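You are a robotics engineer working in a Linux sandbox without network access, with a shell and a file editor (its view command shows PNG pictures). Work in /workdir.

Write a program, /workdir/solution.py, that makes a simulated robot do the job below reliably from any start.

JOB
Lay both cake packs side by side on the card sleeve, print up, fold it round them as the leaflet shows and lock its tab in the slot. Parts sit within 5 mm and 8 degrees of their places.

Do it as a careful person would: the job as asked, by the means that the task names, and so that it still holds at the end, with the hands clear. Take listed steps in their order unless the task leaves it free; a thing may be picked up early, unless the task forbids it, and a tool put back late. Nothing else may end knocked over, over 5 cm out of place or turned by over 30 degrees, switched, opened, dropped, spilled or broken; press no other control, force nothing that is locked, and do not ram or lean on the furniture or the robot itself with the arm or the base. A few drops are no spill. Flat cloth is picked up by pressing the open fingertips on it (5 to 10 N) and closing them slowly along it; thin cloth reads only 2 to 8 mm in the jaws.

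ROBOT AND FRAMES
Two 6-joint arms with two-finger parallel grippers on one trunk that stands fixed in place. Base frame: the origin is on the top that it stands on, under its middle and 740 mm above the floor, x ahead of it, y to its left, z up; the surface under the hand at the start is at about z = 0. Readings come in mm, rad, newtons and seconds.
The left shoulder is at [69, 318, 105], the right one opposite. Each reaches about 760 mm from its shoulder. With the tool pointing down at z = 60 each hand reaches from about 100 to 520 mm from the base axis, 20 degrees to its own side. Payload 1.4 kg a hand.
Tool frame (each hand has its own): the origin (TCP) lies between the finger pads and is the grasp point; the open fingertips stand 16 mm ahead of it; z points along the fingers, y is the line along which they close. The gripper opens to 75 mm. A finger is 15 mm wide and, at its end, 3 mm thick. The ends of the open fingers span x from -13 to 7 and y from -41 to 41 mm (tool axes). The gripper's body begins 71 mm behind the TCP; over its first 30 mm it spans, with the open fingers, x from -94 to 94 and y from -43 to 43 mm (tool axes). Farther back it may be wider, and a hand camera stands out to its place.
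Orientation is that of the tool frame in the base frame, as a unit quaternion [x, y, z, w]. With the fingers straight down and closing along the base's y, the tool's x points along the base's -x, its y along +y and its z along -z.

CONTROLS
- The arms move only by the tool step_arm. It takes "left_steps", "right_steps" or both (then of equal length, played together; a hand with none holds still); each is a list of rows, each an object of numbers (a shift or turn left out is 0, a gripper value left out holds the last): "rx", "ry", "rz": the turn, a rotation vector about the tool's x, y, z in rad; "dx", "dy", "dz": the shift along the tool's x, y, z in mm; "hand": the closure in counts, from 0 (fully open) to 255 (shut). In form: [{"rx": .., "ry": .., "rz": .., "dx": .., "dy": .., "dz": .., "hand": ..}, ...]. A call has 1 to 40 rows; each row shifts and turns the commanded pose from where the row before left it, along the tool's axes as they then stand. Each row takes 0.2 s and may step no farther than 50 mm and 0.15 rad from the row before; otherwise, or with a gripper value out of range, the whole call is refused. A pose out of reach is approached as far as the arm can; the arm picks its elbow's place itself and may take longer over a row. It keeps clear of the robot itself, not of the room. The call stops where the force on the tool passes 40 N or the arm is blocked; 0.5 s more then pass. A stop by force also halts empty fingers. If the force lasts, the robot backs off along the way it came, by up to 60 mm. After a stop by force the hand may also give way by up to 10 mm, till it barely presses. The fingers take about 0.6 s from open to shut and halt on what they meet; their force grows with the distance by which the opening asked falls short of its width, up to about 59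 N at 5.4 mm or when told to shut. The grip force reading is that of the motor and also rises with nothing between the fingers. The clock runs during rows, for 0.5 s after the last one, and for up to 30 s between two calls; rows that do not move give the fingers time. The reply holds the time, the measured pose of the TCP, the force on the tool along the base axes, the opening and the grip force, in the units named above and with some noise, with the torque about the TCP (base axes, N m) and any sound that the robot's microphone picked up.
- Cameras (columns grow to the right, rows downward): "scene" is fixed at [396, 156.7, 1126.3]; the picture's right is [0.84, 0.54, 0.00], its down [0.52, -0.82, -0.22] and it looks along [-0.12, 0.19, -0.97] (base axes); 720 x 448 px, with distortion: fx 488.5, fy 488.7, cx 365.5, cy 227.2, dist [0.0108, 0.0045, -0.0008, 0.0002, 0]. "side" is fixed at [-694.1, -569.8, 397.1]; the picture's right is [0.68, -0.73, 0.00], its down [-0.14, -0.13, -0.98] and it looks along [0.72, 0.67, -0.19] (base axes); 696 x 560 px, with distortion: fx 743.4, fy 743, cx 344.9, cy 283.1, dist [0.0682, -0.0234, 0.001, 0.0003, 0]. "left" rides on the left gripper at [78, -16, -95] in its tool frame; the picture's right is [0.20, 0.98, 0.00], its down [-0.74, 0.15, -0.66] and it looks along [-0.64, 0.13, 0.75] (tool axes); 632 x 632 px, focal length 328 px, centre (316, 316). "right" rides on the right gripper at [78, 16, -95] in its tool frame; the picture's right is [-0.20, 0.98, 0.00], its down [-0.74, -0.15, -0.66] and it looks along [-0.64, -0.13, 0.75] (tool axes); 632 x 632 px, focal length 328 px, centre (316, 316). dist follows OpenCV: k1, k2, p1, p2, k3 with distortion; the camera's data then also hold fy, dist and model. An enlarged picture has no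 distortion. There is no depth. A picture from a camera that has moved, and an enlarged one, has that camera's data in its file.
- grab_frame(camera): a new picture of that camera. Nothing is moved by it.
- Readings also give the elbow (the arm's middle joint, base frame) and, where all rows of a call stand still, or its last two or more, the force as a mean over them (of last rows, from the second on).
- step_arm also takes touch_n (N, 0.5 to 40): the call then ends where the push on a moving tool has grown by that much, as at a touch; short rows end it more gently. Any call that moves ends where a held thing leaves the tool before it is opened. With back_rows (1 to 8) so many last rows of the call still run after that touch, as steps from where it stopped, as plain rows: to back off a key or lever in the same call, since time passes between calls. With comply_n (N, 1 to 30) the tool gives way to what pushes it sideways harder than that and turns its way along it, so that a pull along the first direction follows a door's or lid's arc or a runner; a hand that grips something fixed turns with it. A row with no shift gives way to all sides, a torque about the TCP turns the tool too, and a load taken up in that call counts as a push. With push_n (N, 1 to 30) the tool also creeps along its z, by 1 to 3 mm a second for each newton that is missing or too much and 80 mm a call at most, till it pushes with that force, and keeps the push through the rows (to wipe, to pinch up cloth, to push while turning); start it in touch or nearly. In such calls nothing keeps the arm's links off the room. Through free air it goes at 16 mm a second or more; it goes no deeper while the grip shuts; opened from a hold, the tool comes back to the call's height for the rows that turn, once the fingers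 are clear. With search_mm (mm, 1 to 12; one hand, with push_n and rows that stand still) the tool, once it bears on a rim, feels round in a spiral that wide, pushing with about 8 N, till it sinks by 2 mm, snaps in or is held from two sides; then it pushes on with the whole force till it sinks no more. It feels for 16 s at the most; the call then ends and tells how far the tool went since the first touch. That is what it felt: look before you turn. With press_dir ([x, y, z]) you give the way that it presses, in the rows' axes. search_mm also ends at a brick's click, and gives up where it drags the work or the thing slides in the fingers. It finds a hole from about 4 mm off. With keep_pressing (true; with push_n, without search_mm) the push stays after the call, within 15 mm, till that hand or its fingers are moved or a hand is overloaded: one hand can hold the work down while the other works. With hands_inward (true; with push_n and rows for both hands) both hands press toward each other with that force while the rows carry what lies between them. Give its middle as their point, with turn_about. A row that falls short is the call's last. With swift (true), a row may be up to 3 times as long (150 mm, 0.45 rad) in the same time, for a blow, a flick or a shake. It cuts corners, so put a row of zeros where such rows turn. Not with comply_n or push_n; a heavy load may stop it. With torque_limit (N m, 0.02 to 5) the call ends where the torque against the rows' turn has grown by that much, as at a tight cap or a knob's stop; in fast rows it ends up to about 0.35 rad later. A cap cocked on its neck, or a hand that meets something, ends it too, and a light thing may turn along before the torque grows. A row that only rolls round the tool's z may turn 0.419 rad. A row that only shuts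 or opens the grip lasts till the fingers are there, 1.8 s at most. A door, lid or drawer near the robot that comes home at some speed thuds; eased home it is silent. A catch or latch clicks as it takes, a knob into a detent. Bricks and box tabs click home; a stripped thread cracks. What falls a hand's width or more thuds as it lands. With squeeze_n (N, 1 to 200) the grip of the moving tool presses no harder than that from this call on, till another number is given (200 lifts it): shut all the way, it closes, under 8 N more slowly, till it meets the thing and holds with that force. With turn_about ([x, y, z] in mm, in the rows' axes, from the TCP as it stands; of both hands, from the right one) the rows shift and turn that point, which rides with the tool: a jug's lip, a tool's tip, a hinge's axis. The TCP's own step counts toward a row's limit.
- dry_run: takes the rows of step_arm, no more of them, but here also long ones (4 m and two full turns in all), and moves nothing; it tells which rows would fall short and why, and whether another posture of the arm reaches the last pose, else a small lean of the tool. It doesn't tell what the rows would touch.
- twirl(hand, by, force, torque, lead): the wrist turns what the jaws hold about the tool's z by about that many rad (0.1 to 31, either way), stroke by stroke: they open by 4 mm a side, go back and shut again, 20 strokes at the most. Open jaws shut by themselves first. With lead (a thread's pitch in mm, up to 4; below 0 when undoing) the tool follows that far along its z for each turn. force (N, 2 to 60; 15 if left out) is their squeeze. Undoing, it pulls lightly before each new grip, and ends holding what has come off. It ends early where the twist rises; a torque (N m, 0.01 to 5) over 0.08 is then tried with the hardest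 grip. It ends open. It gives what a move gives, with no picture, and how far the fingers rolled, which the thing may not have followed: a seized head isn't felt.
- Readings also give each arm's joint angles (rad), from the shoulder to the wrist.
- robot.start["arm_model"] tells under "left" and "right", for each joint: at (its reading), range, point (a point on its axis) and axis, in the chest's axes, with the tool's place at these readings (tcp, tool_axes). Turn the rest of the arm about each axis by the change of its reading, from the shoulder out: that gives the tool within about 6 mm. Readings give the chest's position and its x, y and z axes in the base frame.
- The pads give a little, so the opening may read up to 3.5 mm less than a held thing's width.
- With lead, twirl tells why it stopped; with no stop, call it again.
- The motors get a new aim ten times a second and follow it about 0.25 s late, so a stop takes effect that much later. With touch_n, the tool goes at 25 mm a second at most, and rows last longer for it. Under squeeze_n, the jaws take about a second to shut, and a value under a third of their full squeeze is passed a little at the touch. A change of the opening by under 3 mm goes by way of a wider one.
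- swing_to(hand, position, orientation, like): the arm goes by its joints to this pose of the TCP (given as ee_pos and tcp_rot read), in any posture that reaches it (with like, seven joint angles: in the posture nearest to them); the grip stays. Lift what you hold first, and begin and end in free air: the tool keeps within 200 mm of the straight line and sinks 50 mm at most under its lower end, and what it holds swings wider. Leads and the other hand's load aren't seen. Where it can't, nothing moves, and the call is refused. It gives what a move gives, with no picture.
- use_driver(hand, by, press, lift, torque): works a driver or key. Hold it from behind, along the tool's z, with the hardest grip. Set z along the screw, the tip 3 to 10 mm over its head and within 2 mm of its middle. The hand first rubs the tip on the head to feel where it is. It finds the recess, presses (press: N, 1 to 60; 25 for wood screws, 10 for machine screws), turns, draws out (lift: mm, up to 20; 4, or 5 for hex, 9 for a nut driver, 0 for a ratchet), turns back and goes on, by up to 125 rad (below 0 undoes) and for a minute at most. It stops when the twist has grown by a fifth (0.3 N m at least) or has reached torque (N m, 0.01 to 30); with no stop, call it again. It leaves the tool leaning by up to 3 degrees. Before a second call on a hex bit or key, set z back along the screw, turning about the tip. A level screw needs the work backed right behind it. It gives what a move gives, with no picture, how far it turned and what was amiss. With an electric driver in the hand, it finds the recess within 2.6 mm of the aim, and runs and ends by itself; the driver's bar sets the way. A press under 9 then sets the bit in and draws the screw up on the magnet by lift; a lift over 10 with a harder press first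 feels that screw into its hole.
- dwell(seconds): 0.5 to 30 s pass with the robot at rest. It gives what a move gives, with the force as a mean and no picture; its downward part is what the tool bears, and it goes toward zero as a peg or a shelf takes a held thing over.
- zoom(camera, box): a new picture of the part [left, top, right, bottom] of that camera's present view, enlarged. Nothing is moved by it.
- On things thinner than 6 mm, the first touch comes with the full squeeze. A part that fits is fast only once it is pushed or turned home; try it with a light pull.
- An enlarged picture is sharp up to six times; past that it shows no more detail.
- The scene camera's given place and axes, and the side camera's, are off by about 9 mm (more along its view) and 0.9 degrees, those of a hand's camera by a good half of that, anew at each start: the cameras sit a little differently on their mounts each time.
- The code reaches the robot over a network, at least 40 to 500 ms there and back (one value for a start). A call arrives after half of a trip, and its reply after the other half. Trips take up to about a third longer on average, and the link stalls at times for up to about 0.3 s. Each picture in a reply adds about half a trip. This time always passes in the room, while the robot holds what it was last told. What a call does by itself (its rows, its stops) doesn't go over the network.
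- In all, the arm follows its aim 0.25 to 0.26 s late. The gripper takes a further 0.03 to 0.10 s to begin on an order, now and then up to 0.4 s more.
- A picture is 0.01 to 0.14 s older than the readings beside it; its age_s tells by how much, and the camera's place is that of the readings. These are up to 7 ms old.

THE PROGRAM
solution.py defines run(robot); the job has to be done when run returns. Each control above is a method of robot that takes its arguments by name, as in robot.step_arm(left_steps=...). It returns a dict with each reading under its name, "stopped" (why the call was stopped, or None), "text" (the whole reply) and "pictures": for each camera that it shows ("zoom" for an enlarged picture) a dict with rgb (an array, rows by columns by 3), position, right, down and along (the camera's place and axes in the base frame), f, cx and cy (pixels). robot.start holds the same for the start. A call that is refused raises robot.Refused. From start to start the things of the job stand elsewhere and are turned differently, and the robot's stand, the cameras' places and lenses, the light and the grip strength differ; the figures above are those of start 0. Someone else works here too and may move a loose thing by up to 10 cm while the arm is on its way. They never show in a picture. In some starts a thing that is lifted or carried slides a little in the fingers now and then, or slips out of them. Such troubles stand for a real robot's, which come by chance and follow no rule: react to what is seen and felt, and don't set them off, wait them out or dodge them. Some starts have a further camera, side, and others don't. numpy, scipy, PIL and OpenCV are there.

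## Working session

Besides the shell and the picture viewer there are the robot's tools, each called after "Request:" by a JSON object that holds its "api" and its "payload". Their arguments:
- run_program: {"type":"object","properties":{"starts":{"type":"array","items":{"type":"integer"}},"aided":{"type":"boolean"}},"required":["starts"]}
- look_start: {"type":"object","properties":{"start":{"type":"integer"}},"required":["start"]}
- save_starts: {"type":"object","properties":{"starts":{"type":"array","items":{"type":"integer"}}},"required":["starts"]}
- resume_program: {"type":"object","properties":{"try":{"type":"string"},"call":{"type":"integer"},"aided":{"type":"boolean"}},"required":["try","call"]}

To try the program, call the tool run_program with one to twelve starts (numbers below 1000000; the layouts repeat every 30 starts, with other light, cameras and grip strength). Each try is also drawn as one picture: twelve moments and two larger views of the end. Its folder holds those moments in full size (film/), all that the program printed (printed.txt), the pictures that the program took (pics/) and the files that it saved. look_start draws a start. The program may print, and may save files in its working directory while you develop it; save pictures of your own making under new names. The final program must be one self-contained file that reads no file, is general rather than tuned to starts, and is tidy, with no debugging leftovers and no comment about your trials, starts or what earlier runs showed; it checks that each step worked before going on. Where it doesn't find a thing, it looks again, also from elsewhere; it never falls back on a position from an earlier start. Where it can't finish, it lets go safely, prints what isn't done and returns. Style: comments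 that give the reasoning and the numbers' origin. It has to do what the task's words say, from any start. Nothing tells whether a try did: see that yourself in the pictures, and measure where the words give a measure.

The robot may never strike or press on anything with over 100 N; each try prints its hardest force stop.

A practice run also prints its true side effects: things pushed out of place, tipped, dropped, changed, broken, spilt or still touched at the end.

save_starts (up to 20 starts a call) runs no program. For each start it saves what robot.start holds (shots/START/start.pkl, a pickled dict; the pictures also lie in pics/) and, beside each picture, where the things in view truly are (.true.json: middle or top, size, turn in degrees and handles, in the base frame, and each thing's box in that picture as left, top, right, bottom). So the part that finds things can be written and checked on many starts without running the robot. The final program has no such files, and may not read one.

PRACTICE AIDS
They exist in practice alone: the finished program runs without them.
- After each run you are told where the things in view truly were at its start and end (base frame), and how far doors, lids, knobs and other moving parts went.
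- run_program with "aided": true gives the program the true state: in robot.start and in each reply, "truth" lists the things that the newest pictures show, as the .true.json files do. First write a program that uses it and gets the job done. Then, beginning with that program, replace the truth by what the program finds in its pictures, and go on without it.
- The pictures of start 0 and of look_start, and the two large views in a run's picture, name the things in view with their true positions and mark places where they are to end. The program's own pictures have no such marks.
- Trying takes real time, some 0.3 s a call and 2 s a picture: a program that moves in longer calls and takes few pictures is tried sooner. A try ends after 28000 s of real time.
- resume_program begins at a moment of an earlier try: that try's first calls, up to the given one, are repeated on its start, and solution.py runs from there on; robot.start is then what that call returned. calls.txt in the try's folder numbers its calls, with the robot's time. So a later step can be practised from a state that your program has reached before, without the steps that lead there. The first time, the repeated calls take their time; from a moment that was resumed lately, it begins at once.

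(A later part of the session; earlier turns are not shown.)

```bash
cd /workdir; cat src/d_plans.py
```

```text
# ---------------------------------------------------------------------------- hand poses

def hand_at(x, z, lean=90.0, tilt=0.0, camera=1, y=0.0, finger=0.0):
    """The tool's pose in a thing's frame, with the fingers closing in its x-z plane.

    The point between the fingertips, or the one `finger` mm beside it, is at (x, y, z).
    lean is the angle from the x axis up to the fingers; tilt then tips the hand toward the
    side (+y or -y) that its camera is on. Both are in degrees.
    """
    return (shift(x, y, z) @ turn(Y, rad(90.0 - lean)) @ shift(-finger)
            @ turn(Z, camera * np.pi / 2) @ turn(X, np.pi) @ turn(Y, -rad(tilt)) @ shift(z=-TIP))


def on_panel(folds, panel, along, off=0.0):
    """x, z and slope of a point on a panel, `along` from its hinge and `off` its outer face."""
    T = panel_frames(rad(np.array(folds, float)))[panel] @ shift(along - PANELS[panel] / 2, 0, -off)
    return T[X, 3], T[Z, 3], float(sum(folds[:panel]))


# Tilted by 45 degrees, the wide side of the gripper points up: the hand can then pinch the tab
# wall just above the table and swing it over the packs.
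PINCH_LEAN, PINCH_DEPTH = 42.0, 24.0
# A hinge springs back to about half of its sharpest crease. So the tab wall's hinge is first
# bent far past square; then the side wall is stood up and the top begun.
CREASING = [(5, 5, 70), (6, 6, 100), (6, 6, 141), (10, 10, 100), (30, 25, 75), (50, 35, 60),
            (60, 40, 55), (70, 45, 45), (78, 50, 35), (85, 55, 25), (65, 45, 50), (42, 30, 62)]
CURLED_FOLDS = rad([40.0, 26.0, 66.0])
LOCK_TILT = 30.0
# Side wall and top as the fingertip pushes them over, and the hand's lean.
PUSHING_OVER = [(40, 26, 50), (54, 40, 60), (66, 53, 70), (74, 67, 75), (80, 80, 80), (84, 88, 85)]
INSPECTING = (-20, 62, 102, 12)     # x, z, lean and tilt from which both packs and the lip show
GRIP_HEIGHT, HOVER = 25.0, 56.0     # of the fingertips, to hold a pack and to pass over one


def pinch_tilt(camera, side):
    """The camera sits off the middle; where that puts it lower, it allows less tilt."""
    return 45.0 if camera == side else 38.0


def fold_poses(camera, side):
    """The poses that bound the hand's way through the fold."""
    tilt = pinch_tilt(camera, side)
    poses = [hand_at(x, z, PINCH_LEAN, tilt, camera) for x, z in ((270, 46), (267, 21), (228, 13))]
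    poses += [hand_at(*on_panel(folds, 3, PINCH_DEPTH), tilt, camera) for folds in CREASING]
    poses += [hand_at(*on_panel((side, top, 0), 2, 68)[:2], lean, LOCK_TILT, camera)
              for side, top, lean in PUSHING_OVER[::2]]
    poses += [hand_at(90, 190, 120, tilt, camera), hand_at(150, 105, 50, 40, camera),
              hand_at(-27, 30, 128, LOCK_TILT, camera), hand_at(-60, 110, 110, LOCK_TILT, camera),
              hand_at(7, 30, 90, 10, camera), hand_at(7, 75, 90, 10, camera),
              hand_at(*INSPECTING, camera)]
    return np.array(poses)


def grips():
    """Ways to hold a pack, as tool poses in its frame, and how awkward each one is."""
    camera, tilt, lean = grid([-1, 1], [-15, 0, 12, 25, 38], [90, 78, 102, 68, 112]).T
    # A leaning hand has one fingertip higher, which must still get below the pack's top.
    height = GRIP_HEIGHT - 0.25 * np.abs(lean - 90)
    awkward = np.abs(tilt - 8) / 60 + np.abs(lean - 90) / 8
    return turn(Z, np.pi / 2) @ hand_at(0, height, lean, tilt, camera), awkward


GRIPS, AWKWARD = grips()


def presses(places, yaws, tilts, height=CARD):
    """Ways to press both fingertips on a thing's middle line, the handiest first."""
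    # A tilt of 10 degrees puts the wrist right above them, so that the push doesn't bend it.
    tilt, x, yaw = grid(tilts, places, yaws).T
    return shift(x) @ turn(Z, rad(yaw)) @ hand_at(0, height, 90, tilt)


# For each kind of thing: the presses, an opening with which both fingertips stay on it at any
# yaw, and the pushes (N) to choose from. A harder one holds better; a lighter one needs less room.
SLEEVE_PRESSES = presses([95, 60, 130, 30, 165, 0], range(0, 360, 30), [10, 24, -6, 38]), 62.0, (12, 7)
PACK_PRESSES = presses([0, -35, 35], range(0, 360, 30), [10, 24, -6, 38], PACK[Z]), 20.0, (5,)


# -------------------------------------------------------------------------------- planning

# Balls (x, y, z, radius) that cover the links, in their frames, as the pictures show them.
ARM_BALLS = [[[0, 0, z, 38] for z in (150, 210)] + [[0, 0, 264, 58]],
             [[x, 0, 58, 40] for x in (60, 120, 180)] + [[245, 0, 60, 46]],
             [[74, 0, z, 40] for z in (5, 60)]]
FINGER_BALLS = [[0, 1.5, 14, 2], [-17, 3.5, -1, 3.5], [3, 3.5, -1, 3.5], [-44, 6, -30, 6],
                [0, 8, -25, 8], [-84, 8, -48, 8], [-4, 14, -54, 14], [-44, 14, -58, 14],
                [-80, 14, -62, 14]]
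PACK_BALLS = grid([-52, -18, 18, 52], [-17, 17], [8, 32], [10])
TABLE_BOX = shift(z=-500), np.array([2000, 2000, 500 + CARD])


class Room:
    """What the arm has to keep clear of. Postures are given as the joints read them."""

    def __init__(self, belief, leaflet, table, idle):
        self.side, self.leaflet, self.table = belief.side, leaflet, table
        self.base = arm_base(self.side)
        self.offsets, self.moved = belief.errors(belief.middle, belief.x)
        # The robot works from the nearest edge; a wall may stand behind any other one.
        self.walled = np.argsort(table.inside(self.base))[1:]
        # Two balls of 110 mm cover the forearm's end and the hand of the arm that stays idle.
        _, _, wrist, tool = links(idle, -self.side)
        self.idle = wrist[:3, 3], placed(tool, [[0, 0, -70]])[0]
        self.wariness = 5.0     # mm added to what the robot's own guard is known to keep free

    def frames(self, q):
        return [self.moved @ T for T in links(q + self.offsets, self.side)]

    def joints_for(self, tool):
        return joints_for(inv(self.moved) @ tool, self.side) - self.offsets

    def hand_balls(self, width):
        body = [[-44, 0, -135, 34], [-44, 0, -100, 34], [84, -18 * self.side, -100, 20],
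                [35, -8 * self.side, -112, 12], *grid([-80, -5], [-31, 31], [-68], [12])]
        return np.array(body + [[x, s * (width / 2 + y), z, r]
                                for s in (-1, 0, 1) for x, y, z, r in FINGER_BALLS])

    def balls(self, q, width, load=None):
        """Middles and radii of balls round the arm, and round a pack held at `load`."""
        parts = [np.array(part, float) for part in ARM_BALLS] + [self.hand_balls(width)]
        if load is not None:
            parts[-1] = np.r_[parts[-1], np.c_[placed(load, PACK_BALLS[:, :3]), PACK_BALLS[:, 3]]]
        middles = [placed(T, part[:, :3]) for T, part in zip(self.frames(q), parts)]
        return np.concatenate(middles, -2), np.concatenate(parts)[:, 3]

    def allowance(self, q, width):
        """The room (mm) that a commanded posture has before the robot refuses it."""
        balls = self.hand_balls(width)
        P = placed(links(np.nan_to_num(q), self.side)[-1], balls[:, :3])
        # Its guard keeps the hand off the arm's base plate and column, and off the mast's foot.
        # These sizes are a fit, good to about 8 mm, to what dry_run answers.
        gaps = np.min([box_distance(P - [*self.base, 0], [0, 60, 33]) - 47,
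                       box_distance(P - [*self.base, 0], [0, 0, 112]) - 62,
                       box_distance(P, [0, 0, 40]) - 51], 0)
        return np.minimum((gaps - balls[:, 3]).min(-1) - self.wariness, 400 * (slack(q) - 0.04))

    def clearance(self, q, width, boxes=(), load=None):
        """The room left (mm) beyond the safety margins, also round boxes (pose, half sizes)."""
        P, radius = self.balls(np.nan_to_num(q), width, load)
        gaps = [leaflet_distance(P, self.leaflet) - 18,
                self.table.inside(P)[..., self.walled].min(-1),
                norm(P[..., :2], axis=-1) - np.where(P[..., Z] < 70, 60, 45)]
        gaps += [norm(P - middle, axis=-1) - 110 for middle in self.idle]
        gaps += [box_distance(placed(inv(T), P), half) - 8 for T, half in boxes]
        return np.minimum((np.min(gaps, 0) - radius).min(-1), self.allowance(q, width))

    def pressing_room(self, tool, width, force, boxes=()):
        """The room of the hand while it pushes, for which its command lies well beyond it."""
        q = self.joints_for(tool)
        room = self.clearance(q, width, boxes)
        live = room > -10
        q, force = q[live], np.broadcast_to(force, room.shape + (3,))[live]
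        room[live] = np.minimum(room[live], self.allowance(q + bearing(q, self.side, force), width))
        return room

    def room_for(self, tool, width, boxes=(), load=None):
        return self.clearance(self.joints_for(tool), width, boxes, load)

    def peril(self, points):
        """What a slip would risk: a pack is carried low, and where it can be picked up again."""
        safe = np.min([self.table.inside(points).min(-1) - 60,
                       leaflet_distance(points, self.leaflet) - 100,
                       norm(points[..., :2] - self.base, axis=-1) - 200], 0)
        return points[..., Z] + 2 * np.maximum(-safe, 0)

    def route(self, start, goal, margin, width, boxes, load=None):
        """A smooth path of the joints that keeps `margin` mm of room, less near its ends."""
        def curves(bends, t):
            t = t[:, None]
            return ((1 - t) * start + t * goal
                    + 3 * t * (1 - t) * ((1 - t) * bends[:, None, :6] + t * bends[:, None, 6:]))

        def rating(bends, count):
            q = curves(bends, np.linspace(0, 1, count))
            tips = placed(links(q, self.side)[-1], [[0, 0, TIP], [0, 0, -120]])
            steps = norm(np.diff(tips, axis=1, prepend=tips[:, :1]), axis=-1).max(-1)
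            gone, room = np.cumsum(steps, -1), self.clearance(q, width, boxes, load)
            ends, away = np.array([room[:, :1], room[:, -1:]]), np.array([gone, gone[:, -1:] - gone])
            wanted = (ends + 0.25 * away + np.clip(-ends, 0, 0.5 * away)).min(0).clip(max=margin)
            short = np.maximum(wanted - room, 0)
            peril = 0 if load is None else self.peril(tips[:, :, 0]).mean(-1)
            return (short.max(-1), (np.minimum(wanted, 0) - room).max(-1),
                    gone[:, -1] + 6 * peril + 15 * short.max(-1) + 30 * short.mean(-1))

        count = int(np.clip(np.abs(goal - start).max() / 0.07, 12, 36))
        bends = np.zeros(12)
        if load is not None or rating(bends[None], 3 * count)[0] > 1:
            # A thin card can slip between the postures that are tried; then more are tried.
            for spread, count in (0.3, count), (0.6, 2 * count), (0.4, 3 * count):
                bends = search(lambda bends: -rating(bends, count)[2], bends, spread, 30, 48)[0]
                if rating(bends[None], 120)[1] < 4:
                    break
            else:
                raise Setback('the arm finds no free way')
        # It starts and ends gently, in rows of at most 30 mm and 0.1 rad.
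        q = curves(bends[None], np.linspace(0, 1, 50))[0]
        length = norm(np.diff(links(q, self.side)[-1][:, :3, 3], axis=0), axis=-1).sum()
        rows = int(1.5 * max(length / 30, np.abs(np.diff(q, axis=0)).sum(0).max() / 0.1)) + 3
        return curves(bends[None], 0.5 - 0.5 * np.cos(np.linspace(0, np.pi, rows + 1)[1:]))[0]

    def lying_room(self, spots, outline, supported):
        """The room left round a flat thing's outline, and inside the table's edges."""
        P = on_table(placed(flat(spots), on_table(outline))[..., :2])
        inside = self.table.inside(P)
        return np.min([leaflet_distance(P, self.leaflet).min(-1) - 18,
                       inside[..., self.walled].min((-1, -2)),
                       inside[..., supported, :].min((-1, -2)) - 12], 0)

    def robot_room(self, spots, outline):
        """The room left between a flat thing and the arm's base plate and the mast's foot."""
        P = placed(flat(spots), on_table(outline))[..., :2]
        return np.minimum(box_distance(P - self.base, [36, 100]), norm(P, axis=-1) - 45).min(-1)

    def resting_room(self, spots, other):
        """The room round a pack at these spots, with a finger's width to the other pack."""
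        beside = placed(inv(flat(other)) @ flat(spots), on_table(PACK_OUTLINE))[..., :2]
        return np.min([self.lying_room(spots, PACK_OUTLINE, slice(None)),
                       self.robot_room(spots, PACK_OUTLINE),
                       box_distance(beside, PACK[:2] / 2).min(-1) - 15], 0)

    def gripping_room(self, packs, tools):
        """The room of the open hand with each of these grips, at the packs and above them."""
        tools = packs[..., None, :, :] @ tools
        return np.minimum(self.room_for(tools, OPEN),
                          self.room_for(shift(z=HOVER - GRIP_HEIGHT) @ tools, OPEN))

    def upright_room(self, spots):
        """The room for the best grip that doesn't lean, of packs at these spots."""
        upright = AWKWARD < 0.6
        return (self.gripping_room(flat(spots), GRIPS[upright]) - 15 * AWKWARD[upright]).max(-1)

    def folding_room(self, sleeves):
        """The room that the whole fold has with the sleeve at these spots, and the camera's side."""
        T = flat(sleeves)
        camera = np.sign(placed(inv(T), [[*self.base, 0]])[:, 0, Y])
        # The packs and the card beside them need the table; the flat tail may overhang.
        loaded = grid([-65, 65], [-60, 60])
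        outline = np.r_[loaded, grid([150, 255], [-40, 40])]
        room = np.minimum(self.lying_room(sleeves, outline, slice(0, 6)),
                          self.robot_room(sleeves, outline))
        for left, right in zip(fold_poses(1, self.side), fold_poses(-1, self.side)):
            live = room > -10
            tool = T[live] @ np.where(camera[live, None, None] > 0, left, right)
            room[live] = np.minimum(room[live], self.room_for(tool, 40))
        return room, camera


SLEEVE_OUTLINE = grid(np.linspace(*SLEEVE_ENDS, 12), [-CARD_WIDTH / 2, CARD_WIDTH / 2])
SLEEVE_MIDDLE = np.mean(SLEEVE_ENDS)
PACK_OUTLINE = grid(np.linspace(-60, 60, 5), [-25, 25])
AMPLE = 40.0    # mm of room for the fold; more is of no use


def sleeve_to_pack(sleeves, packs):
    """The gap between the flat sleeve and a pack; the two arrays of spots broadcast."""
    P = placed(shift(-SLEEVE_MIDDLE) @ inv(flat(sleeves)) @ flat(packs), on_table(PACK_OUTLINE))
    return box_distance(P[..., :2], [np.ptp(SLEEVE_ENDS) / 2, CARD_WIDTH / 2]).min(-1)


class Slides:
    """The ways that the flat sleeve can be slid over the table, on a lattice of its spots."""
    STEP, TURNS = 24, 24

    def __init__(self, room):
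        self.room = room
        steps = np.arange(-22, 23)
        cells = grid(steps, steps, range(self.TURNS))
        middles = np.c_[room.base + cells[:, :2] * self.STEP, cells[:, 2] * 2 * np.pi / self.TURNS]
        spots = spot_of(flat(middles) @ shift(-SLEEVE_MIDDLE))
        free = self.lying_room(spots)
        keep = np.flatnonzero(free > -25)
        pressed = np.zeros(len(keep), bool)
        for press in presses([95, 0, 165], range(0, 360, 90), [10, 30]):
            pressed[~pressed] = room.pressing_room(flat(spots[keep[~pressed]]) @ press, 62, 7 * DOWN) > 4
        keep = keep[pressed]
        self.spots, cells = spots[keep], cells[keep].astype(int)
        # Tight places are dear rather than forbidden, as the sleeve may start in one.
        self.toll = (1 + np.maximum(15 - free[keep], 0) ** 2 / 50
                     + 2 * (room.robot_room(self.spots, SLEEVE_OUTLINE) < 0))
        self.folding = room.folding_room(self.spots)[0]
        number = {tuple(cell): i for i, cell in enumerate(cells.tolist())}
        pairs = [(i, number.get((x + a, y + b, (t + c) % self.TURNS)))
                 for a, b, c in grid(*[(-1, 0, 1)] * 3).astype(int).tolist()[:13]
                 for (x, y, t), i in number.items()]
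        self.first, self.second = np.array([pair for pair in pairs if pair[1] is not None]).T
        self.length = self.apart(self.spots[self.first], self.spots[self.second])

    def lying_room(self, spots):
        # The card lies steady as long as its middle third is on the table.
        outline = np.r_[[[20, 0], [170, 0]], SLEEVE_OUTLINE]
        return self.room.lying_room(spots, outline, slice(0, 2))

    @staticmethod
    def apart(a, b):
        ends = [[x, 0, 0] for x in SLEEVE_ENDS]
        return np.sqrt(((placed(flat(a), ends) - placed(flat(b), ends)) ** 2).sum(-1).mean(-1))

    @staticmethod
    def cramp(room, gap):
        """How many mm of sliding it is worth to avoid a spot with this room and gap to the packs."""
        return (1.2 * np.maximum(AMPLE - room, 0) ** 2 + 20 * np.maximum(15 - room, 0) ** 2
                + 20 * np.maximum(25 - gap, 0))

    def best(self, sleeve, packs):
        """The cost and the spots of the best slide past these packs to a good folding spot."""
        gap = np.min([sleeve_to_pack(self.spots, pack) for pack in packs]
                     + [np.full(len(self.spots), 99)], 0)
        toll = self.toll + np.maximum(20 - gap, 0) ** 2 / 25
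        open_ = np.minimum(gap[self.first], gap[self.second]) > 0
        weights = self.length * (toll[self.first] + toll[self.second]) / 2
        ways = coo_matrix((weights[open_], (self.first[open_], self.second[open_])), (len(gap),) * 2)
        start = np.argmin(self.apart(self.spots, sleeve) + 2 * toll + 99 * (gap <= 0))
        cost, before = dijkstra(ways, directed=False, indices=start, return_predecessors=True)
        cost += self.cramp(self.folding, gap)
        cost[self.folding < 0] = np.inf
        path = [cost.argmin()]
        while before[path[-1]] >= 0:
            path.append(before[path[-1]])
        return cost.min(), np.r_[[sleeve], self.spots[path[::-1]]]

    def roomiest(self, spot, packs):
        """The best spot for folding between this point of the lattice and its neighbours."""
        def score(spots):
            gap = np.min([sleeve_to_pack(spots, pack) for pack in packs], 0)
            # A slide ends some degrees off its aim, so the room has to last to both sides.
            near = flat(spots) @ shift(SLEEVE_MIDDLE) @ turn(Z, rad([[-4], [0], [4]])) @ shift(-SLEEVE_MIDDLE)
            room = self.room.folding_room(spot_of(near).reshape(-1, 3))[0].reshape(3, -1)
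            return -self.cramp(room.clip(-5), gap).mean(0) - 2 * self.apart(spots, spot)
        return search(score, spot, [8, 8, 0.08], 12, 32)[0]

    def parking(self, pack, other, path):
        """The cost (mm of sliding) and the spot for setting a pack down off the sleeve's path."""
        room = self.room
        radius, angle, skew = grid(np.arange(200, 600, 20), rad(np.arange(-180, 180, 4)),
                                   rad([-45, 0, 45, 90])).T
        spots = np.c_[room.base + radius[:, None] * np.c_[np.cos(angle), np.sin(angle)], angle + skew]
        spots = spots[room.resting_room(spots, other) > 5]
        spots = spots[sleeve_to_pack(path[:, None], spots).min(0) > 22]
        free = np.min([room.upright_room(spots), room.resting_room(spots, other) + 10,
                       sleeve_to_pack(path[:, None], spots).min(0) - 12], 0)
        # The strait between the arm's base and the mast is hard to pass with a pack.
        behind = (spots[:, X] < 90) & (spots[:, Y] * room.side < 300)
        cost = (norm(spots[:, :2] - pack[:2], axis=-1) / 2 + 20 * np.maximum(25 - free, 0) + 600 * behind
                + 2 * np.maximum(norm(spots[:, :2] - room.base, axis=-1) - 460, 0))
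        best = [i for i in np.argsort(cost) if free[i] > 0][:120]
        if not best:
            return np.inf, pack
        # Unless one grip serves at both ends, the pack has to be dragged out first.
        ends = flat(spots[best]) @ turn(Z, rad([[0], [180]]))
        both = np.minimum(room.gripping_room(flat(pack), GRIPS), room.gripping_room(ends, GRIPS).max(0))
        cost = cost[best] + 30 * (10 - (both - 3 * AWKWARD).max(-1)).clip(0, 20)
        return cost.min(), spots[best[cost.argmin()]]

    def plan(self, sleeve, packs):
        """The sleeve's path, and the packs (number, spot) that have to make way first."""
        best = np.inf, None, None, None
        for away in ([], [0], [1], [0, 1], [1, 0]):
            cost, path = self.best(sleeve, [packs[i] for i in (0, 1) if i not in away])
            # Even at best, setting a pack aside is as much trouble as 350 mm of sliding.
            cost, spots = cost + 350 * len(away), list(packs)
            for i in away:
                if cost < best[0]:
                    trouble, spots[i] = self.parking(packs[i], spots[1 - i], path)
                    cost += trouble
            if cost < best[0]:
                best = cost, path, spots, away
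        cost, path, spots, away = best
        if path is None:
            raise Setback('there is no way to bring the sleeve to a place with room for folding')
        return np.r_[path[:-1], [self.roomiest(path[-1], spots)]], [(i, spots[i]) for i in away]

    def stroke(self, path, packs):
        """The spots through which the fingers lead the sleeve along the first part of a path."""
        middles = spot_of(flat(path) @ shift(SLEEVE_MIDDLE))
        middles[:, 2] = np.unwrap(middles[:, 2])
        middles = np.r_[middles[:1], between(middles, [5, 5, 0.035])]
        for _ in range(25):
            middles[1:-1] = (middles[:-2] + middles[1:-1] + middles[2:]) / 3
        # The card slips under the fingers, so it is looked at again after 16 cm or 35 degrees.
        steps = np.diff(middles, axis=0, prepend=middles[:1])
        gone, turned = np.cumsum(norm(steps[:, :2], axis=-1)), np.cumsum(np.abs(steps[:, 2]))
        last = np.flatnonzero((np.hypot(gone, 155 * turned) < 160) & (turned < 0.62))[-1]
        middles = middles[None, :last + 1]
        # Pressed down, it turns only while it slides, by some 2.5 mm for each degree. Where the
        # path gives less, it is led round a small loop meanwhile, to the side that has room.
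        if gone[last] < 140 * turned[last]:
            rows = np.linspace(0, last, 20)
            middles = np.stack([np.interp(rows, range(last + 1), column) for column in middles[0].T], -1)
            angle = rad(np.arange(0, 360, 45)[:, None] + np.linspace(0, 360, len(rows)))
            loops = (9 + 16 * turned[last]) * np.stack([np.cos(angle), np.sin(angle), 0 * angle], -1)
            middles = middles + loops - loops[:, :1]
        spots = spot_of(flat(middles) @ shift(-SLEEVE_MIDDLE))
        hand = self.room.room_for(flat(spots)[..., None, :, :] @ SLEEVE_PRESSES[0][:36], OPEN).max(-1)
        free = np.min([self.lying_room(spots), hand - 25,
                       *(sleeve_to_pack(spots, pack) - 5 for pack in packs)], 0)
        return spots[np.minimum(free, 20).sum(-1).argmax()]
```

```bash
cd /workdir; cat src/g_job.py
```

```text
# ------------------------------------------------------------------------------------ the job

GAP = 7.0       # left between the packs at first, for the finger that sets the second one down
PARALLAX = 0.6  # seen from one end, a pack on the sleeve seems so much farther off than it is
# The hinges' spring leans the locked sleeve over till its tab wall bears on a pack, and shoves
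# the packs along by up to 4 mm. Laid 2 mm toward the slot, they hold it more nearly square.
PACK_AIMS = PACK_PLACES - 2
STAGGER = 31.0  # so far below the one on the top, a fingertip has good leverage on the tab wall
LOCKED_FOLDS, SPRUNG_FOLDS = rad([86.0, 94.0, 86.0]), rad([55.0, 55.0, 72.0])
RESTING_FOLDS = [CURLED_FOLDS, FLAT_FOLDS, rad([3, 3, 66]), rad([22, 15, 66]), SPRUNG_FOLDS, LOCKED_FOLDS]


class Job(Cell):
    """The steps of the job. Each looks at how things stand, so it can be begun again."""

    creased = False

    def sleeve(self):
        return self.belief.things()[SLEEVE]

    def camera_side(self):
        """The hand works from the side of the sleeve that its arm is on."""
        return np.sign(placed(inv(self.sleeve()), [[*self.room.base, 0]])[0, Y])

    def hand_at(self, x, z, lean, tilt, finger=0.0):
        return self.sleeve() @ hand_at(x, z, lean, tilt, self.camera_side(), finger=finger)

    def on_sleeve(self, pack):
        """A pack's x and y in the sleeve's frame, and its angle from lying crosswise."""
        x, y, yaw = spot_of(inv(self.sleeve()) @ self.belief.things()[pack])
        return np.array([x, y + PARALLAX * self.camera_side(), wrapped(yaw - np.pi / 2, np.pi)])

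    def disturb(self, mm, degrees):
        """Allow for the sleeve having moved so much, and the packs on it by a third of that."""
        for thing, share in (SLEEVE, 1), (PACKS[0], 1 / 3), (PACKS[1], 1 / 3):
            self.belief.loosen(thing, share * mm, share * degrees)

    # ---- sliding the sleeve

    def bring_sleeve(self):
        """Slide the flat sleeve to a place where the hand has room for the whole fold."""
        for strokes in range(36):
            sleeve, *packs = self.belief.spots()
            path, aside = self.slides.plan(sleeve, packs)
            here, there = self.room.folding_room(path[[0, -1]])[0]
            gap = max(sleeve_to_pack(sleeve, pack) for pack in packs)
            if gap > 22 and here > max(min(there - 5 - strokes, 24), 0):
                return
            if aside:
                self.carry(PACKS[aside[0][0]], inv(self.sleeve()) @ flat(aside[0][1]))
            else:
                self.slide(SLEEVE, self.slides.stroke(path, packs), *SLEEVE_PRESSES)
        raise Setback('the sleeve does not get to a place with room for folding')

    def slide(self, thing, spots, presses, width, newtons):
        """Slide a thing through these spots under the two fingertips, as far as they have room."""
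        moves = inv(flat(spots[0])) @ flat(spots)
        tools = flat(spots)[:, None] @ presses
        # The friction on the table, about 0.4 of the push, would tip the soft wrist.
        ways = np.gradient(placed(tools, FINGERTIPS), axis=0)
        pushes = DOWN + 0.4 * (ways / (norm(ways, axis=-1, keepdims=True) + 0.01)).mean(-2)
        boxes = self.boxes(set(PACKS) - {thing})
        room = np.stack([self.room.pressing_room(tools, width, n * pushes, boxes) for n in newtons], 1)
        room[0] = np.minimum(room[0], [self.room.pressing_room(tools[0], width, n * DOWN) for n in newtons])
        room[0] = np.minimum(room[0], self.room.room_for(shift(z=30) @ tools[0], width))
        room = np.minimum.accumulate(room)
        merit = ((np.minimum(room, 15) + 15 * (room > -3)).clip(0).sum(0)
                 * np.linspace(1, 0.7, len(presses)) * np.power(newtons, 0.4)[:, None])
        hard, way = np.unravel_index(merit.argmax(), merit.shape)
        press, done = presses[way], room[:, hard, way] > -3
        if done.sum() < 2:
            raise Setback(f'the fingers cannot get at {NAMES[thing]}')
        self.travel_to(shift(z=30) @ flat(spots[0]) @ press, width)
        self.glance()
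        if thing in self.doubted:
            raise Setback(f'{NAMES[thing]} is not where it was')
        if Slides.apart(spots[0], self.belief.spots()[thing]) > 12:
            return
        start = self.belief.things()[thing]
        pressed = self.press(start @ press, newtons[hard])
        try:
            self.glide(start @ moves[done] @ inv(start) @ pressed, force=newtons[hard] * pushes[done, way])
        finally:
            slid = spot_of(inv(start) @ self.tool() @ inv(pressed) @ start)
            self.belief.put(thing, start @ flat(slid))
            self.belief.loosen(thing, 5 + 0.1 * norm(slid[:2]) + 20 * abs(slid[2]), 3 + 15 * abs(slid[2]))
        self.debug(('stroke', spot_of(moves[done][-1]), slid, newtons[hard], way))
        self.draw_back()
        self.look([thing])

    # ---- laying the packs

    def drag_out(self, pack):
        """Drag a pack that no grip fits to where the hand has room."""
        spot, other = self.belief.spots()[[pack, 3 - pack]]
        angle, length = rad(np.arange(0, 360, 15)), np.arange(0, 125, 5)[:, None]
        spots = spot + length[..., None] * np.c_[np.cos(angle), np.sin(angle), 0 * angle]
        free = self.room.resting_room(spots, other)
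        merit = np.minimum(self.room.upright_room(spots), 30) + np.minimum(free, 15) - length / 20
        merit[~np.logical_and.accumulate(free > np.minimum(free[0], 0) - 3) | (length < 20)] = -np.inf
        last, way = np.unravel_index(merit.argmax(), merit.shape)
        if not last:
            raise Setback('a pack is out of reach')
        self.slide(pack, spots[:last + 1, way], *PACK_PRESSES)

    def choose_grip(self, pack, place):
        """A grip and opening that fit where the pack is and is to go, and the place for it."""
        T, places = self.belief.things()[pack], place @ turn(Z, np.array([0, np.pi]))
        q = self.room.joints_for(T @ GRIPS)
        there = self.room.joints_for((self.sleeve() @ places)[:, None] @ GRIPS)
        room = np.minimum(self.room.gripping_room(T, GRIPS),
                          self.room.gripping_room(self.sleeve() @ places, GRIPS))
        merit = np.minimum(room, 30) - 20 * AWKWARD - 2 * np.nan_to_num(norm(there - q, axis=-1))
        # A leaning grip tips the pack a little: good enough to park it, not to lay it in place.
        merit[(room < -4) | (place[Z, 3] > CARD / 2) & (AWKWARD > 1)] = -np.inf
        widths = np.array([OPEN, 64, 56])
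        others = self.boxes(set(PACKS) - {pack})
        beside = np.array([self.room.clearance(q, width, others) for width in widths])
        merit = merit + (2 * np.minimum(beside, 0) + widths[:, None] / 4)[:, None]
        width, way, grip = np.unravel_index(merit.argmax(), merit.shape)
        if not np.isfinite(merit.max()):
            return None
        return GRIPS[grip], widths[width], places[way]

    def pick_up(self, pack, place):
        """Grip a pack and lift it. Returns its place, turned the way that suits the grip."""
        for _ in range(4):
            choice, before = self.choose_grip(pack, place), self.belief.spots()[pack]
            if choice is None:
                return None
            grip, width, turned = choice
            self.travel_to(shift(z=HOVER - GRIP_HEIGHT) @ self.belief.things()[pack] @ grip, width)
            # The last look comes this late, because someone may have moved it meanwhile.
            if pack not in self.glance():
                self.rise(40)
                self.look([pack])
            if norm((self.belief.spots()[pack] - before) * [1, 1, 60]) < 8:
                break
        T = self.belief.things()[pack]
        self.go(shift(z=HOVER - GRIP_HEIGHT - 6) @ T @ grip)
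        self.arm.settle(1.2 if width < OPEN else 3)
        self.go(T @ grip, 8)
        self.belief.loosen(pack, 2, 2)
        if self.tool()[Z, 3] > (T @ grip)[Z, 3] + 9:
            raise Setback('the fingers came down on something')
        self.arm.settle(2.5)
        self.arm.grip(0, squeeze=15)
        if not self.holds_pack():
            self.belief.loosen(pack, 20, 10)
            raise Setback('the fingers did not get the pack')
        # The pads centre it and line it up; along them it stays as it lay.
        held = vector_of(inv(grip) @ inv(T) @ self.tool()) * [1, 0, 1, 0, 1, 0]
        self.belief.put(pack, inv(grip @ pose(held)), [5, 0.5, 3, 0.02, 0.07, 0.02])
        self.belief.held = pack
        self.rise(24, 8)
        return turned

    def holds_pack(self):
        # The pads give, so a pack reads up to 3.5 mm less than its width; held askew it reads more.
        return PACK[Y] - 4.5 < self.arm.width < PACK[Y] + 10

    def check_hold(self):
        if not self.holds_pack():
            raise Setback('the pack slipped out of the fingers')

    def release(self, height, width, spread=2.0):
        """Open the hand and rise. The pack is then below it, to within about `spread` mm."""
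        pack, T = self.belief.held, self.tool() @ self.load()
        self.belief.held = None
        self.belief.put(pack, shift(z=height) @ flat(spot_of(T)), [spread, spread, 0, 0, 0, spread / 50])
        self.arm.grip(width)
        self.rise(HOVER - GRIP_HEIGHT, 6)

    def carry(self, pack, place, aside=0.0):
        """Move a pack to this pose in the sleeve's frame, coming in from `aside` along its x."""
        turned = self.pick_up(pack, place)
        if turned is None:
            sleeve, *packs = self.belief.spots()
            cost, spot = self.slides.parking(packs[pack - 1], packs[2 - pack], sleeve[None])
            if cost == np.inf or place[Z, 3] < CARD / 2:
                return self.drag_out(pack)
            return self.carry(pack, inv(self.sleeve()) @ flat(spot))

        def over(height, x=0.0):
            return self.sleeve() @ shift(x, 0, height) @ turned @ inv(self.load())

        self.check_hold()
        self.travel_to(over(22, aside))
        self.check_hold()
        self.glance()
        self.go(over(22))
        self.arm.settle()
        self.go(over(5), 6)
        self.arm.settle(0.9)
        self.check_hold()
        self.go(over(-2), 3)
        self.release(place[Z, 3], PACK[Y] + (4 if aside else 12))
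        self.belief.loosen(SLEEVE, 1, 0.5)
        if pack not in self.glance():
            self.look([pack])

    def lies_at(self, pack, x, play=2.5):
        return (np.abs(self.on_sleeve(pack) - [x, 0, 0]) < [play, 2.1, rad(4)]).all()

    def lay_packs(self):
        """Lay the packs crosswise on the base panel, the one next to the hinges first."""
        places = PACK_AIMS + [GAP / 2, -GAP / 2]
        crosswise = shift(0, -PARALLAX * self.camera_side(), CARD) @ turn(Z, np.pi / 2)
        for _ in range(8):
            first, second = sorted(PACKS, key=lambda pack: norm(self.on_sleeve(pack)[:2] - [36, 0]))
            if self.lies_at(first, places[0] - 1.5, 4) and self.lies_at(second, places[1] + 1.5, 4):
                return
            if self.lies_at(first, places[0]):
                x = self.on_sleeve(first)[X] - PACK[Y] - GAP
                self.carry(second, shift(x) @ crosswise, aside=-15)
            else:
                self.carry(first, shift(places[0]) @ crosswise)
        raise Setback('the packs do not come to lie in their places')

    def pack_places(self):
        return sorted((self.on_sleeve(pack)[X] for pack in PACKS), reverse=True)

    def packs_within(self, along, across, degrees):
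        """Whether both packs are so near (mm along and across the sleeve) to their places."""
        spots = np.array(sorted(map(self.on_sleeve, PACKS), key=lambda spot: -spot[X]))
        spots[:, X] -= PACK_PLACES
        return (np.abs(spots) < [along, across, rad(degrees)]).all()

    def inspect(self):
        """Measure the packs against the sleeve's lip, which most other views hide."""
        self.travel_to(self.hand_at(*INSPECTING), OPEN)
        if len(self.glance()) < 3:
            raise Setback('packs and sleeve cannot be made out')

    def snug_packs(self):
        """Draw the packs together and off the slot. The folded walls do the last mm or two."""
        for _ in range(3):
            near, far = self.pack_places()
            if near - far < PACK[Y] + 3 or far > PACK_AIMS[1] - 1:
                break
            # One fingertip bears on each pack, and closing the hand slides both inward.
            tool = self.hand_at((near + far) / 2, CARD + PACK[Z], 90, 10)
            self.travel_to(shift(z=16) @ tool, OPEN)
            self.press(tool, 5)
            self.arm.grip(OPEN - (near - far - PACK[Y]) - 2)
            self.rise(20, 6)
            self.belief.loosen(SLEEVE, 2, 1)
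            for pack in PACKS:
                self.belief.loosen(pack, 2.5, 1)
            self.inspect()

    # ---- folding

    def see_folds(self, guesses):
        """Measure the hinges, which are likely to be near one of these guesses."""
        self.belief.bend(guesses[0], 8)
        self.guesses = list(guesses)
        self.look([SLEEVE, *PACKS])

    def curled(self):
        """Whether the top stands steep enough to be pushed over, with its tab wall bent."""
        side, top, tab = np.degrees(self.belief.folds())
        return side + top > 48 and tab > 52

    def locked(self):
        return np.abs(self.belief.folds() - LOCKED_FOLDS).max() < rad(12)

    def crease(self):
        """Pinch the tab wall and bend the hinges so far that the card stays curled."""
        if self.curled():
            return
        folds = np.degrees(self.belief.folds())
        tilt = pinch_tilt(self.camera_side(), self.arm.side)
        lean = max(folds.sum(), PINCH_LEAN)

        def astride(along):
            # Opened by 26 mm, with the lower fingertip no nearer to the table than 3 mm.
            x, z, _ = on_panel(folds, 3, along)
            return self.hand_at(x, max(z, 3 + 13 * np.cos(rad(lean))), lean, tilt)

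        def pinching(angles):
            return self.hand_at(*on_panel(angles, 3, PINCH_DEPTH), tilt)

        self.travel_to(shift(z=25) @ astride(62), 26)
        self.creased = True
        self.go(astride(62))
        # The hand's errors are other ones in this slanting posture, so it looks once more.
        self.glance([SLEEVE])
        self.debug(('astride', 62))
        folds = np.degrees(self.belief.folds())
        self.go(astride(45), 6)
        self.arm.settle()
        self.go(astride(18), 8)
        self.debug(('astride', 18))
        # Jaws that shut askew on card that lies on the table jerk it from under the packs.
        # So the lower finger first lifts the wall, till that lies along the pads.
        low, folds = folds + [0, 0, lean - folds.sum()], np.maximum(folds, [18, 14, 0])
        self.go(pinching(low), 3, width=14)
        self.glide([pinching(row) for row in between([low, folds], [1.5, 1.5, 3])])
        self.arm.grip(0)
        # Card reads 1.1 to 1.4 mm in the jaws, and nothing reads 0.
        pinched = 0.5 < self.arm.width < 4
        self.debug(('pinched', 0))
        for goal in CREASING:
            if not 0.5 < self.arm.width < 4:
                break
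            self.glide([pinching(row) for row in between([folds, goal], [2.5, 3, 6])])
            folds = np.array(goal, float)
        self.belief.bend(rad(folds), 8)
        self.debug(('creased', 0))
        self.arm.grip(30 if pinched else 20)
        self.go(self.hand_at(*on_panel(folds, 3, 75), tilt), 8)
        self.disturb(9, 4)
        self.see_folds(RESTING_FOLDS[:4])
        if not self.curled():
            raise Setback('the card does not stay curled')

    def tips_at(self, top, outer):
        """The pose and opening with one fingertip at `top` and one at `outer` (x, z)."""
        across = np.subtract(top, outer)
        lean = 90 + np.degrees(np.arctan2(across[1], across[0]))
        return self.hand_at(*np.add(top, outer) / 2, lean, LOCK_TILT), norm(across)

    def move_tips(self, top, outer):
        tool, width = self.tips_at(top, outer)
        self.go(tool, 5, width if abs(width - self.arm.width) > 1 else None)

    def see_tab(self):
        """Where (x, z) the end of the tab is now."""
        self.disturb(2, 1)
        self.belief.bend(self.belief.folds().copy(), 4)
        if SLEEVE not in self.glance():
            raise Setback('the tab cannot be made out')
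        return (panel_frames(self.belief.folds())[3] @ shift(PANELS[3] / 2 + TAB))[[X, Z], 3]

    def nip(self, width, narrower, lift):
        """Close the hand a little and lift it, with its fingertips still STAGGER apart in height."""
        tool = self.belief.tool(self.arm.goal)
        lean = np.arcsin(STAGGER / narrower) - np.arcsin(STAGGER / width)
        pivot = shift(*placed(tool, [[0, 0, TIP]])[0]) @ turn(Z, self.belief.spots()[SLEEVE, 2])
        self.go(shift(z=lift) @ pivot @ turn(Y, -lean) @ inv(pivot) @ tool, 4, narrower)

    def tuck_in(self, width):
        """Lower the tab into the slot by sight. Returns whether it clicked."""
        # The arm can't make small sideways moves, but the opening can: each mm of closing
        # brings the tab 1.4 mm inward. It sinks 1.5 mm for each mm that the hand does.
        aim, self.arm.clicked = SLOT + 0.3, False
        for _ in range(16):
            x, z = self.see_tab()
            self.debug(('tab', x, z, aim))
            if self.arm.clicked:
                break
            if z < 7.5 and abs(aim - x) < 0.8:
                hover = self.belief.tool(self.arm.goal)
                self.glide(shift(z=np.array([-0.4, -0.7, -0.7]) * z) @ hover,
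                           force=np.outer([0, 0.5, 1], 3 * DOWN))
                if self.arm.clicked:
                    break
                aim -= np.clip(self.see_tab()[0] - SLOT, -1.5, 1.5)
                self.debug(('missed', aim))
                self.go(shift(z=1.5) @ hover, 3)
            elif z < CARD + 0.7:
                self.rise(max(self.arm.miss() - 3, 2.5))
            else:
                narrower = np.clip(width - np.clip((aim - x) / 1.4, -4, 4), 40, 66)
                self.nip(width, narrower, np.clip((5.5 - z) / 1.5, -8, 0))
                width = narrower
        return self.arm.clicked

    def lock(self):
        """Push the curled card over the packs and steer the tab into the slot."""
        if self.locked():
            return
        self.crease()
        side, top = np.degrees(self.belief.folds()[:2])
        stages = [(side, top, np.interp(side + top, [48, 66, 160], [38, 50, 80]))]
        stages += [stage for stage in PUSHING_OVER if stage[0] + stage[1] > side + top + 10]
        self.travel_to(self.hand_at(*on_panel((side, top, 0), 2, 68, 28)[:2], stages[0][2], 36), 0)
        self.disturb(2, 1)
        self.belief.bend(SPRUNG_FOLDS, 8)
        self.glide([self.hand_at(*on_panel((side, top, 0), 2, 68, 3)[:2], lean, LOCK_TILT)
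                    for side, top, lean in between([stages[0]] + stages, [2.5, 3, 3])])
        # One fingertip holds the top down, but still 12 mm above the packs so that the tab
        # clears the lip. The other opens, comes down outside the tab wall and bends it square.
        top = np.array([-5.0, 56.0])
        self.go(self.hand_at(*top, 88, LOCK_TILT), 5)
        self.arm.settle(2)
        self.glide([self.hand_at(*top, 88, LOCK_TILT, width / 2) for width in (20, 40, 58)], 58)
        for outer in (-62, 44), (-61, 35), (-56, 28), (-51, top[1] - STAGGER):
            self.move_tips(top, outer)
        self.belief.bend(rad([85, 88, 85]), 5)
        clicked = self.tuck_in(norm(top - outer))
        self.go(self.hand_at(top[X], 52, 110, LOCK_TILT, 32), 6, width=64)
        self.go(self.hand_at(-28, 120, 110, LOCK_TILT, 32))
        self.see_folds([LOCKED_FOLDS, SPRUNG_FOLDS][::1 if clicked else -1])
        if not self.locked():
            raise Setback('the tab did not lock')

    def retire(self):
        self.step_aside(self.outline(PACKS))

    def debug(self, tag):
        pass

    # ---- setbacks

    def draw_back(self):
        """Take the fingers 45 mm off the work: along themselves, or else where there is room."""
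        tool = self.belief.tool(self.arm.goal)
        outward = np.r_[tool[:2, 3] - self.room.base, 0] / norm(tool[:2, 3] - self.room.base)
        ways = np.array([-tool[:3, Z] + DOWN / -2, -DOWN, outward - DOWN, -outward - DOWN])
        ways = ways / norm(ways, axis=-1, keepdims=True) * np.arange(0, 50, 9)[:, None, None]
        tools = shift(*np.moveaxis(ways, -1, 0)) @ tool
        room = self.room.clearance(self.belief.readings_for(tools), self.arm.width)
        free = np.logical_and.accumulate(room > np.minimum(room[0], 0) - 3)
        way = free.sum(0).argmax()
        self.glide(tools[free[:, way], way])

    def let_go(self):
        """Set down what is held, and take the fingers off the work, as far as that goes."""
        if self.belief.held and self.holds_pack():
            with suppress(Setback):
                self.rise(-(self.tool() @ self.load())[Z, 3], 5)
        with suppress(Setback):
            if not self.belief.held:
                self.arm.grip(min(self.arm.width + 8, OPEN))
            elif self.holds_pack():
                self.release(CARD / 2, PACK[Y] + 12, 4)
            else:
                self.release(CARD / 2, OPEN, 15)
        if self.tool()[Z, 3] < (200 if self.creased else 80):
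            with suppress(Setback):
                self.draw_back()

    def persist(self, step):
        """Do a step; after a setback let go, look at everything anew and try again."""
        for attempt in range(10):
            try:
                if attempt:
                    self.let_go()
                    self.disturb(9, 4)
                    if self.creased:
                        self.guesses = [self.belief.folds().copy()] + RESTING_FOLDS
                    self.look([SLEEVE, *PACKS])
                return step(self)
            except (Setback, self.robot.Refused) as setback:
                print('Setback:', setback)
                if "robot's body" in str(setback):
                    self.room.wariness += 3
        raise Setback('it kept going wrong')

    def prepare(self):
        self.survey()
        self.slides = Slides(self.room)


def run(robot):
    steps = {'finding the things': Job.prepare, 'making room for the fold': Job.bring_sleeve,
             'laying the packs on the sleeve': Job.lay_packs,
             'drawing the packs together': Job.snug_packs, 'folding and locking': Job.lock,
             'taking the hand away': Job.retire}
    job, left = None, list(steps)
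    try:
        job = Job(robot)
        for name, step in steps.items():
            job.persist(step)
            left.remove(name)
    except Setback as setback:
        print(f"Giving up, as {setback}. Not done: {', '.join(left)}.")
        if job:
            job.let_go()
        return
    if job.packs_within(5, 5, 8):
        print('Both packs are in the sleeve, and its tab is locked.')
    else:
        print('Not done: the tab is locked, but a pack lies over 5 mm or 8 degrees off its place.')
```

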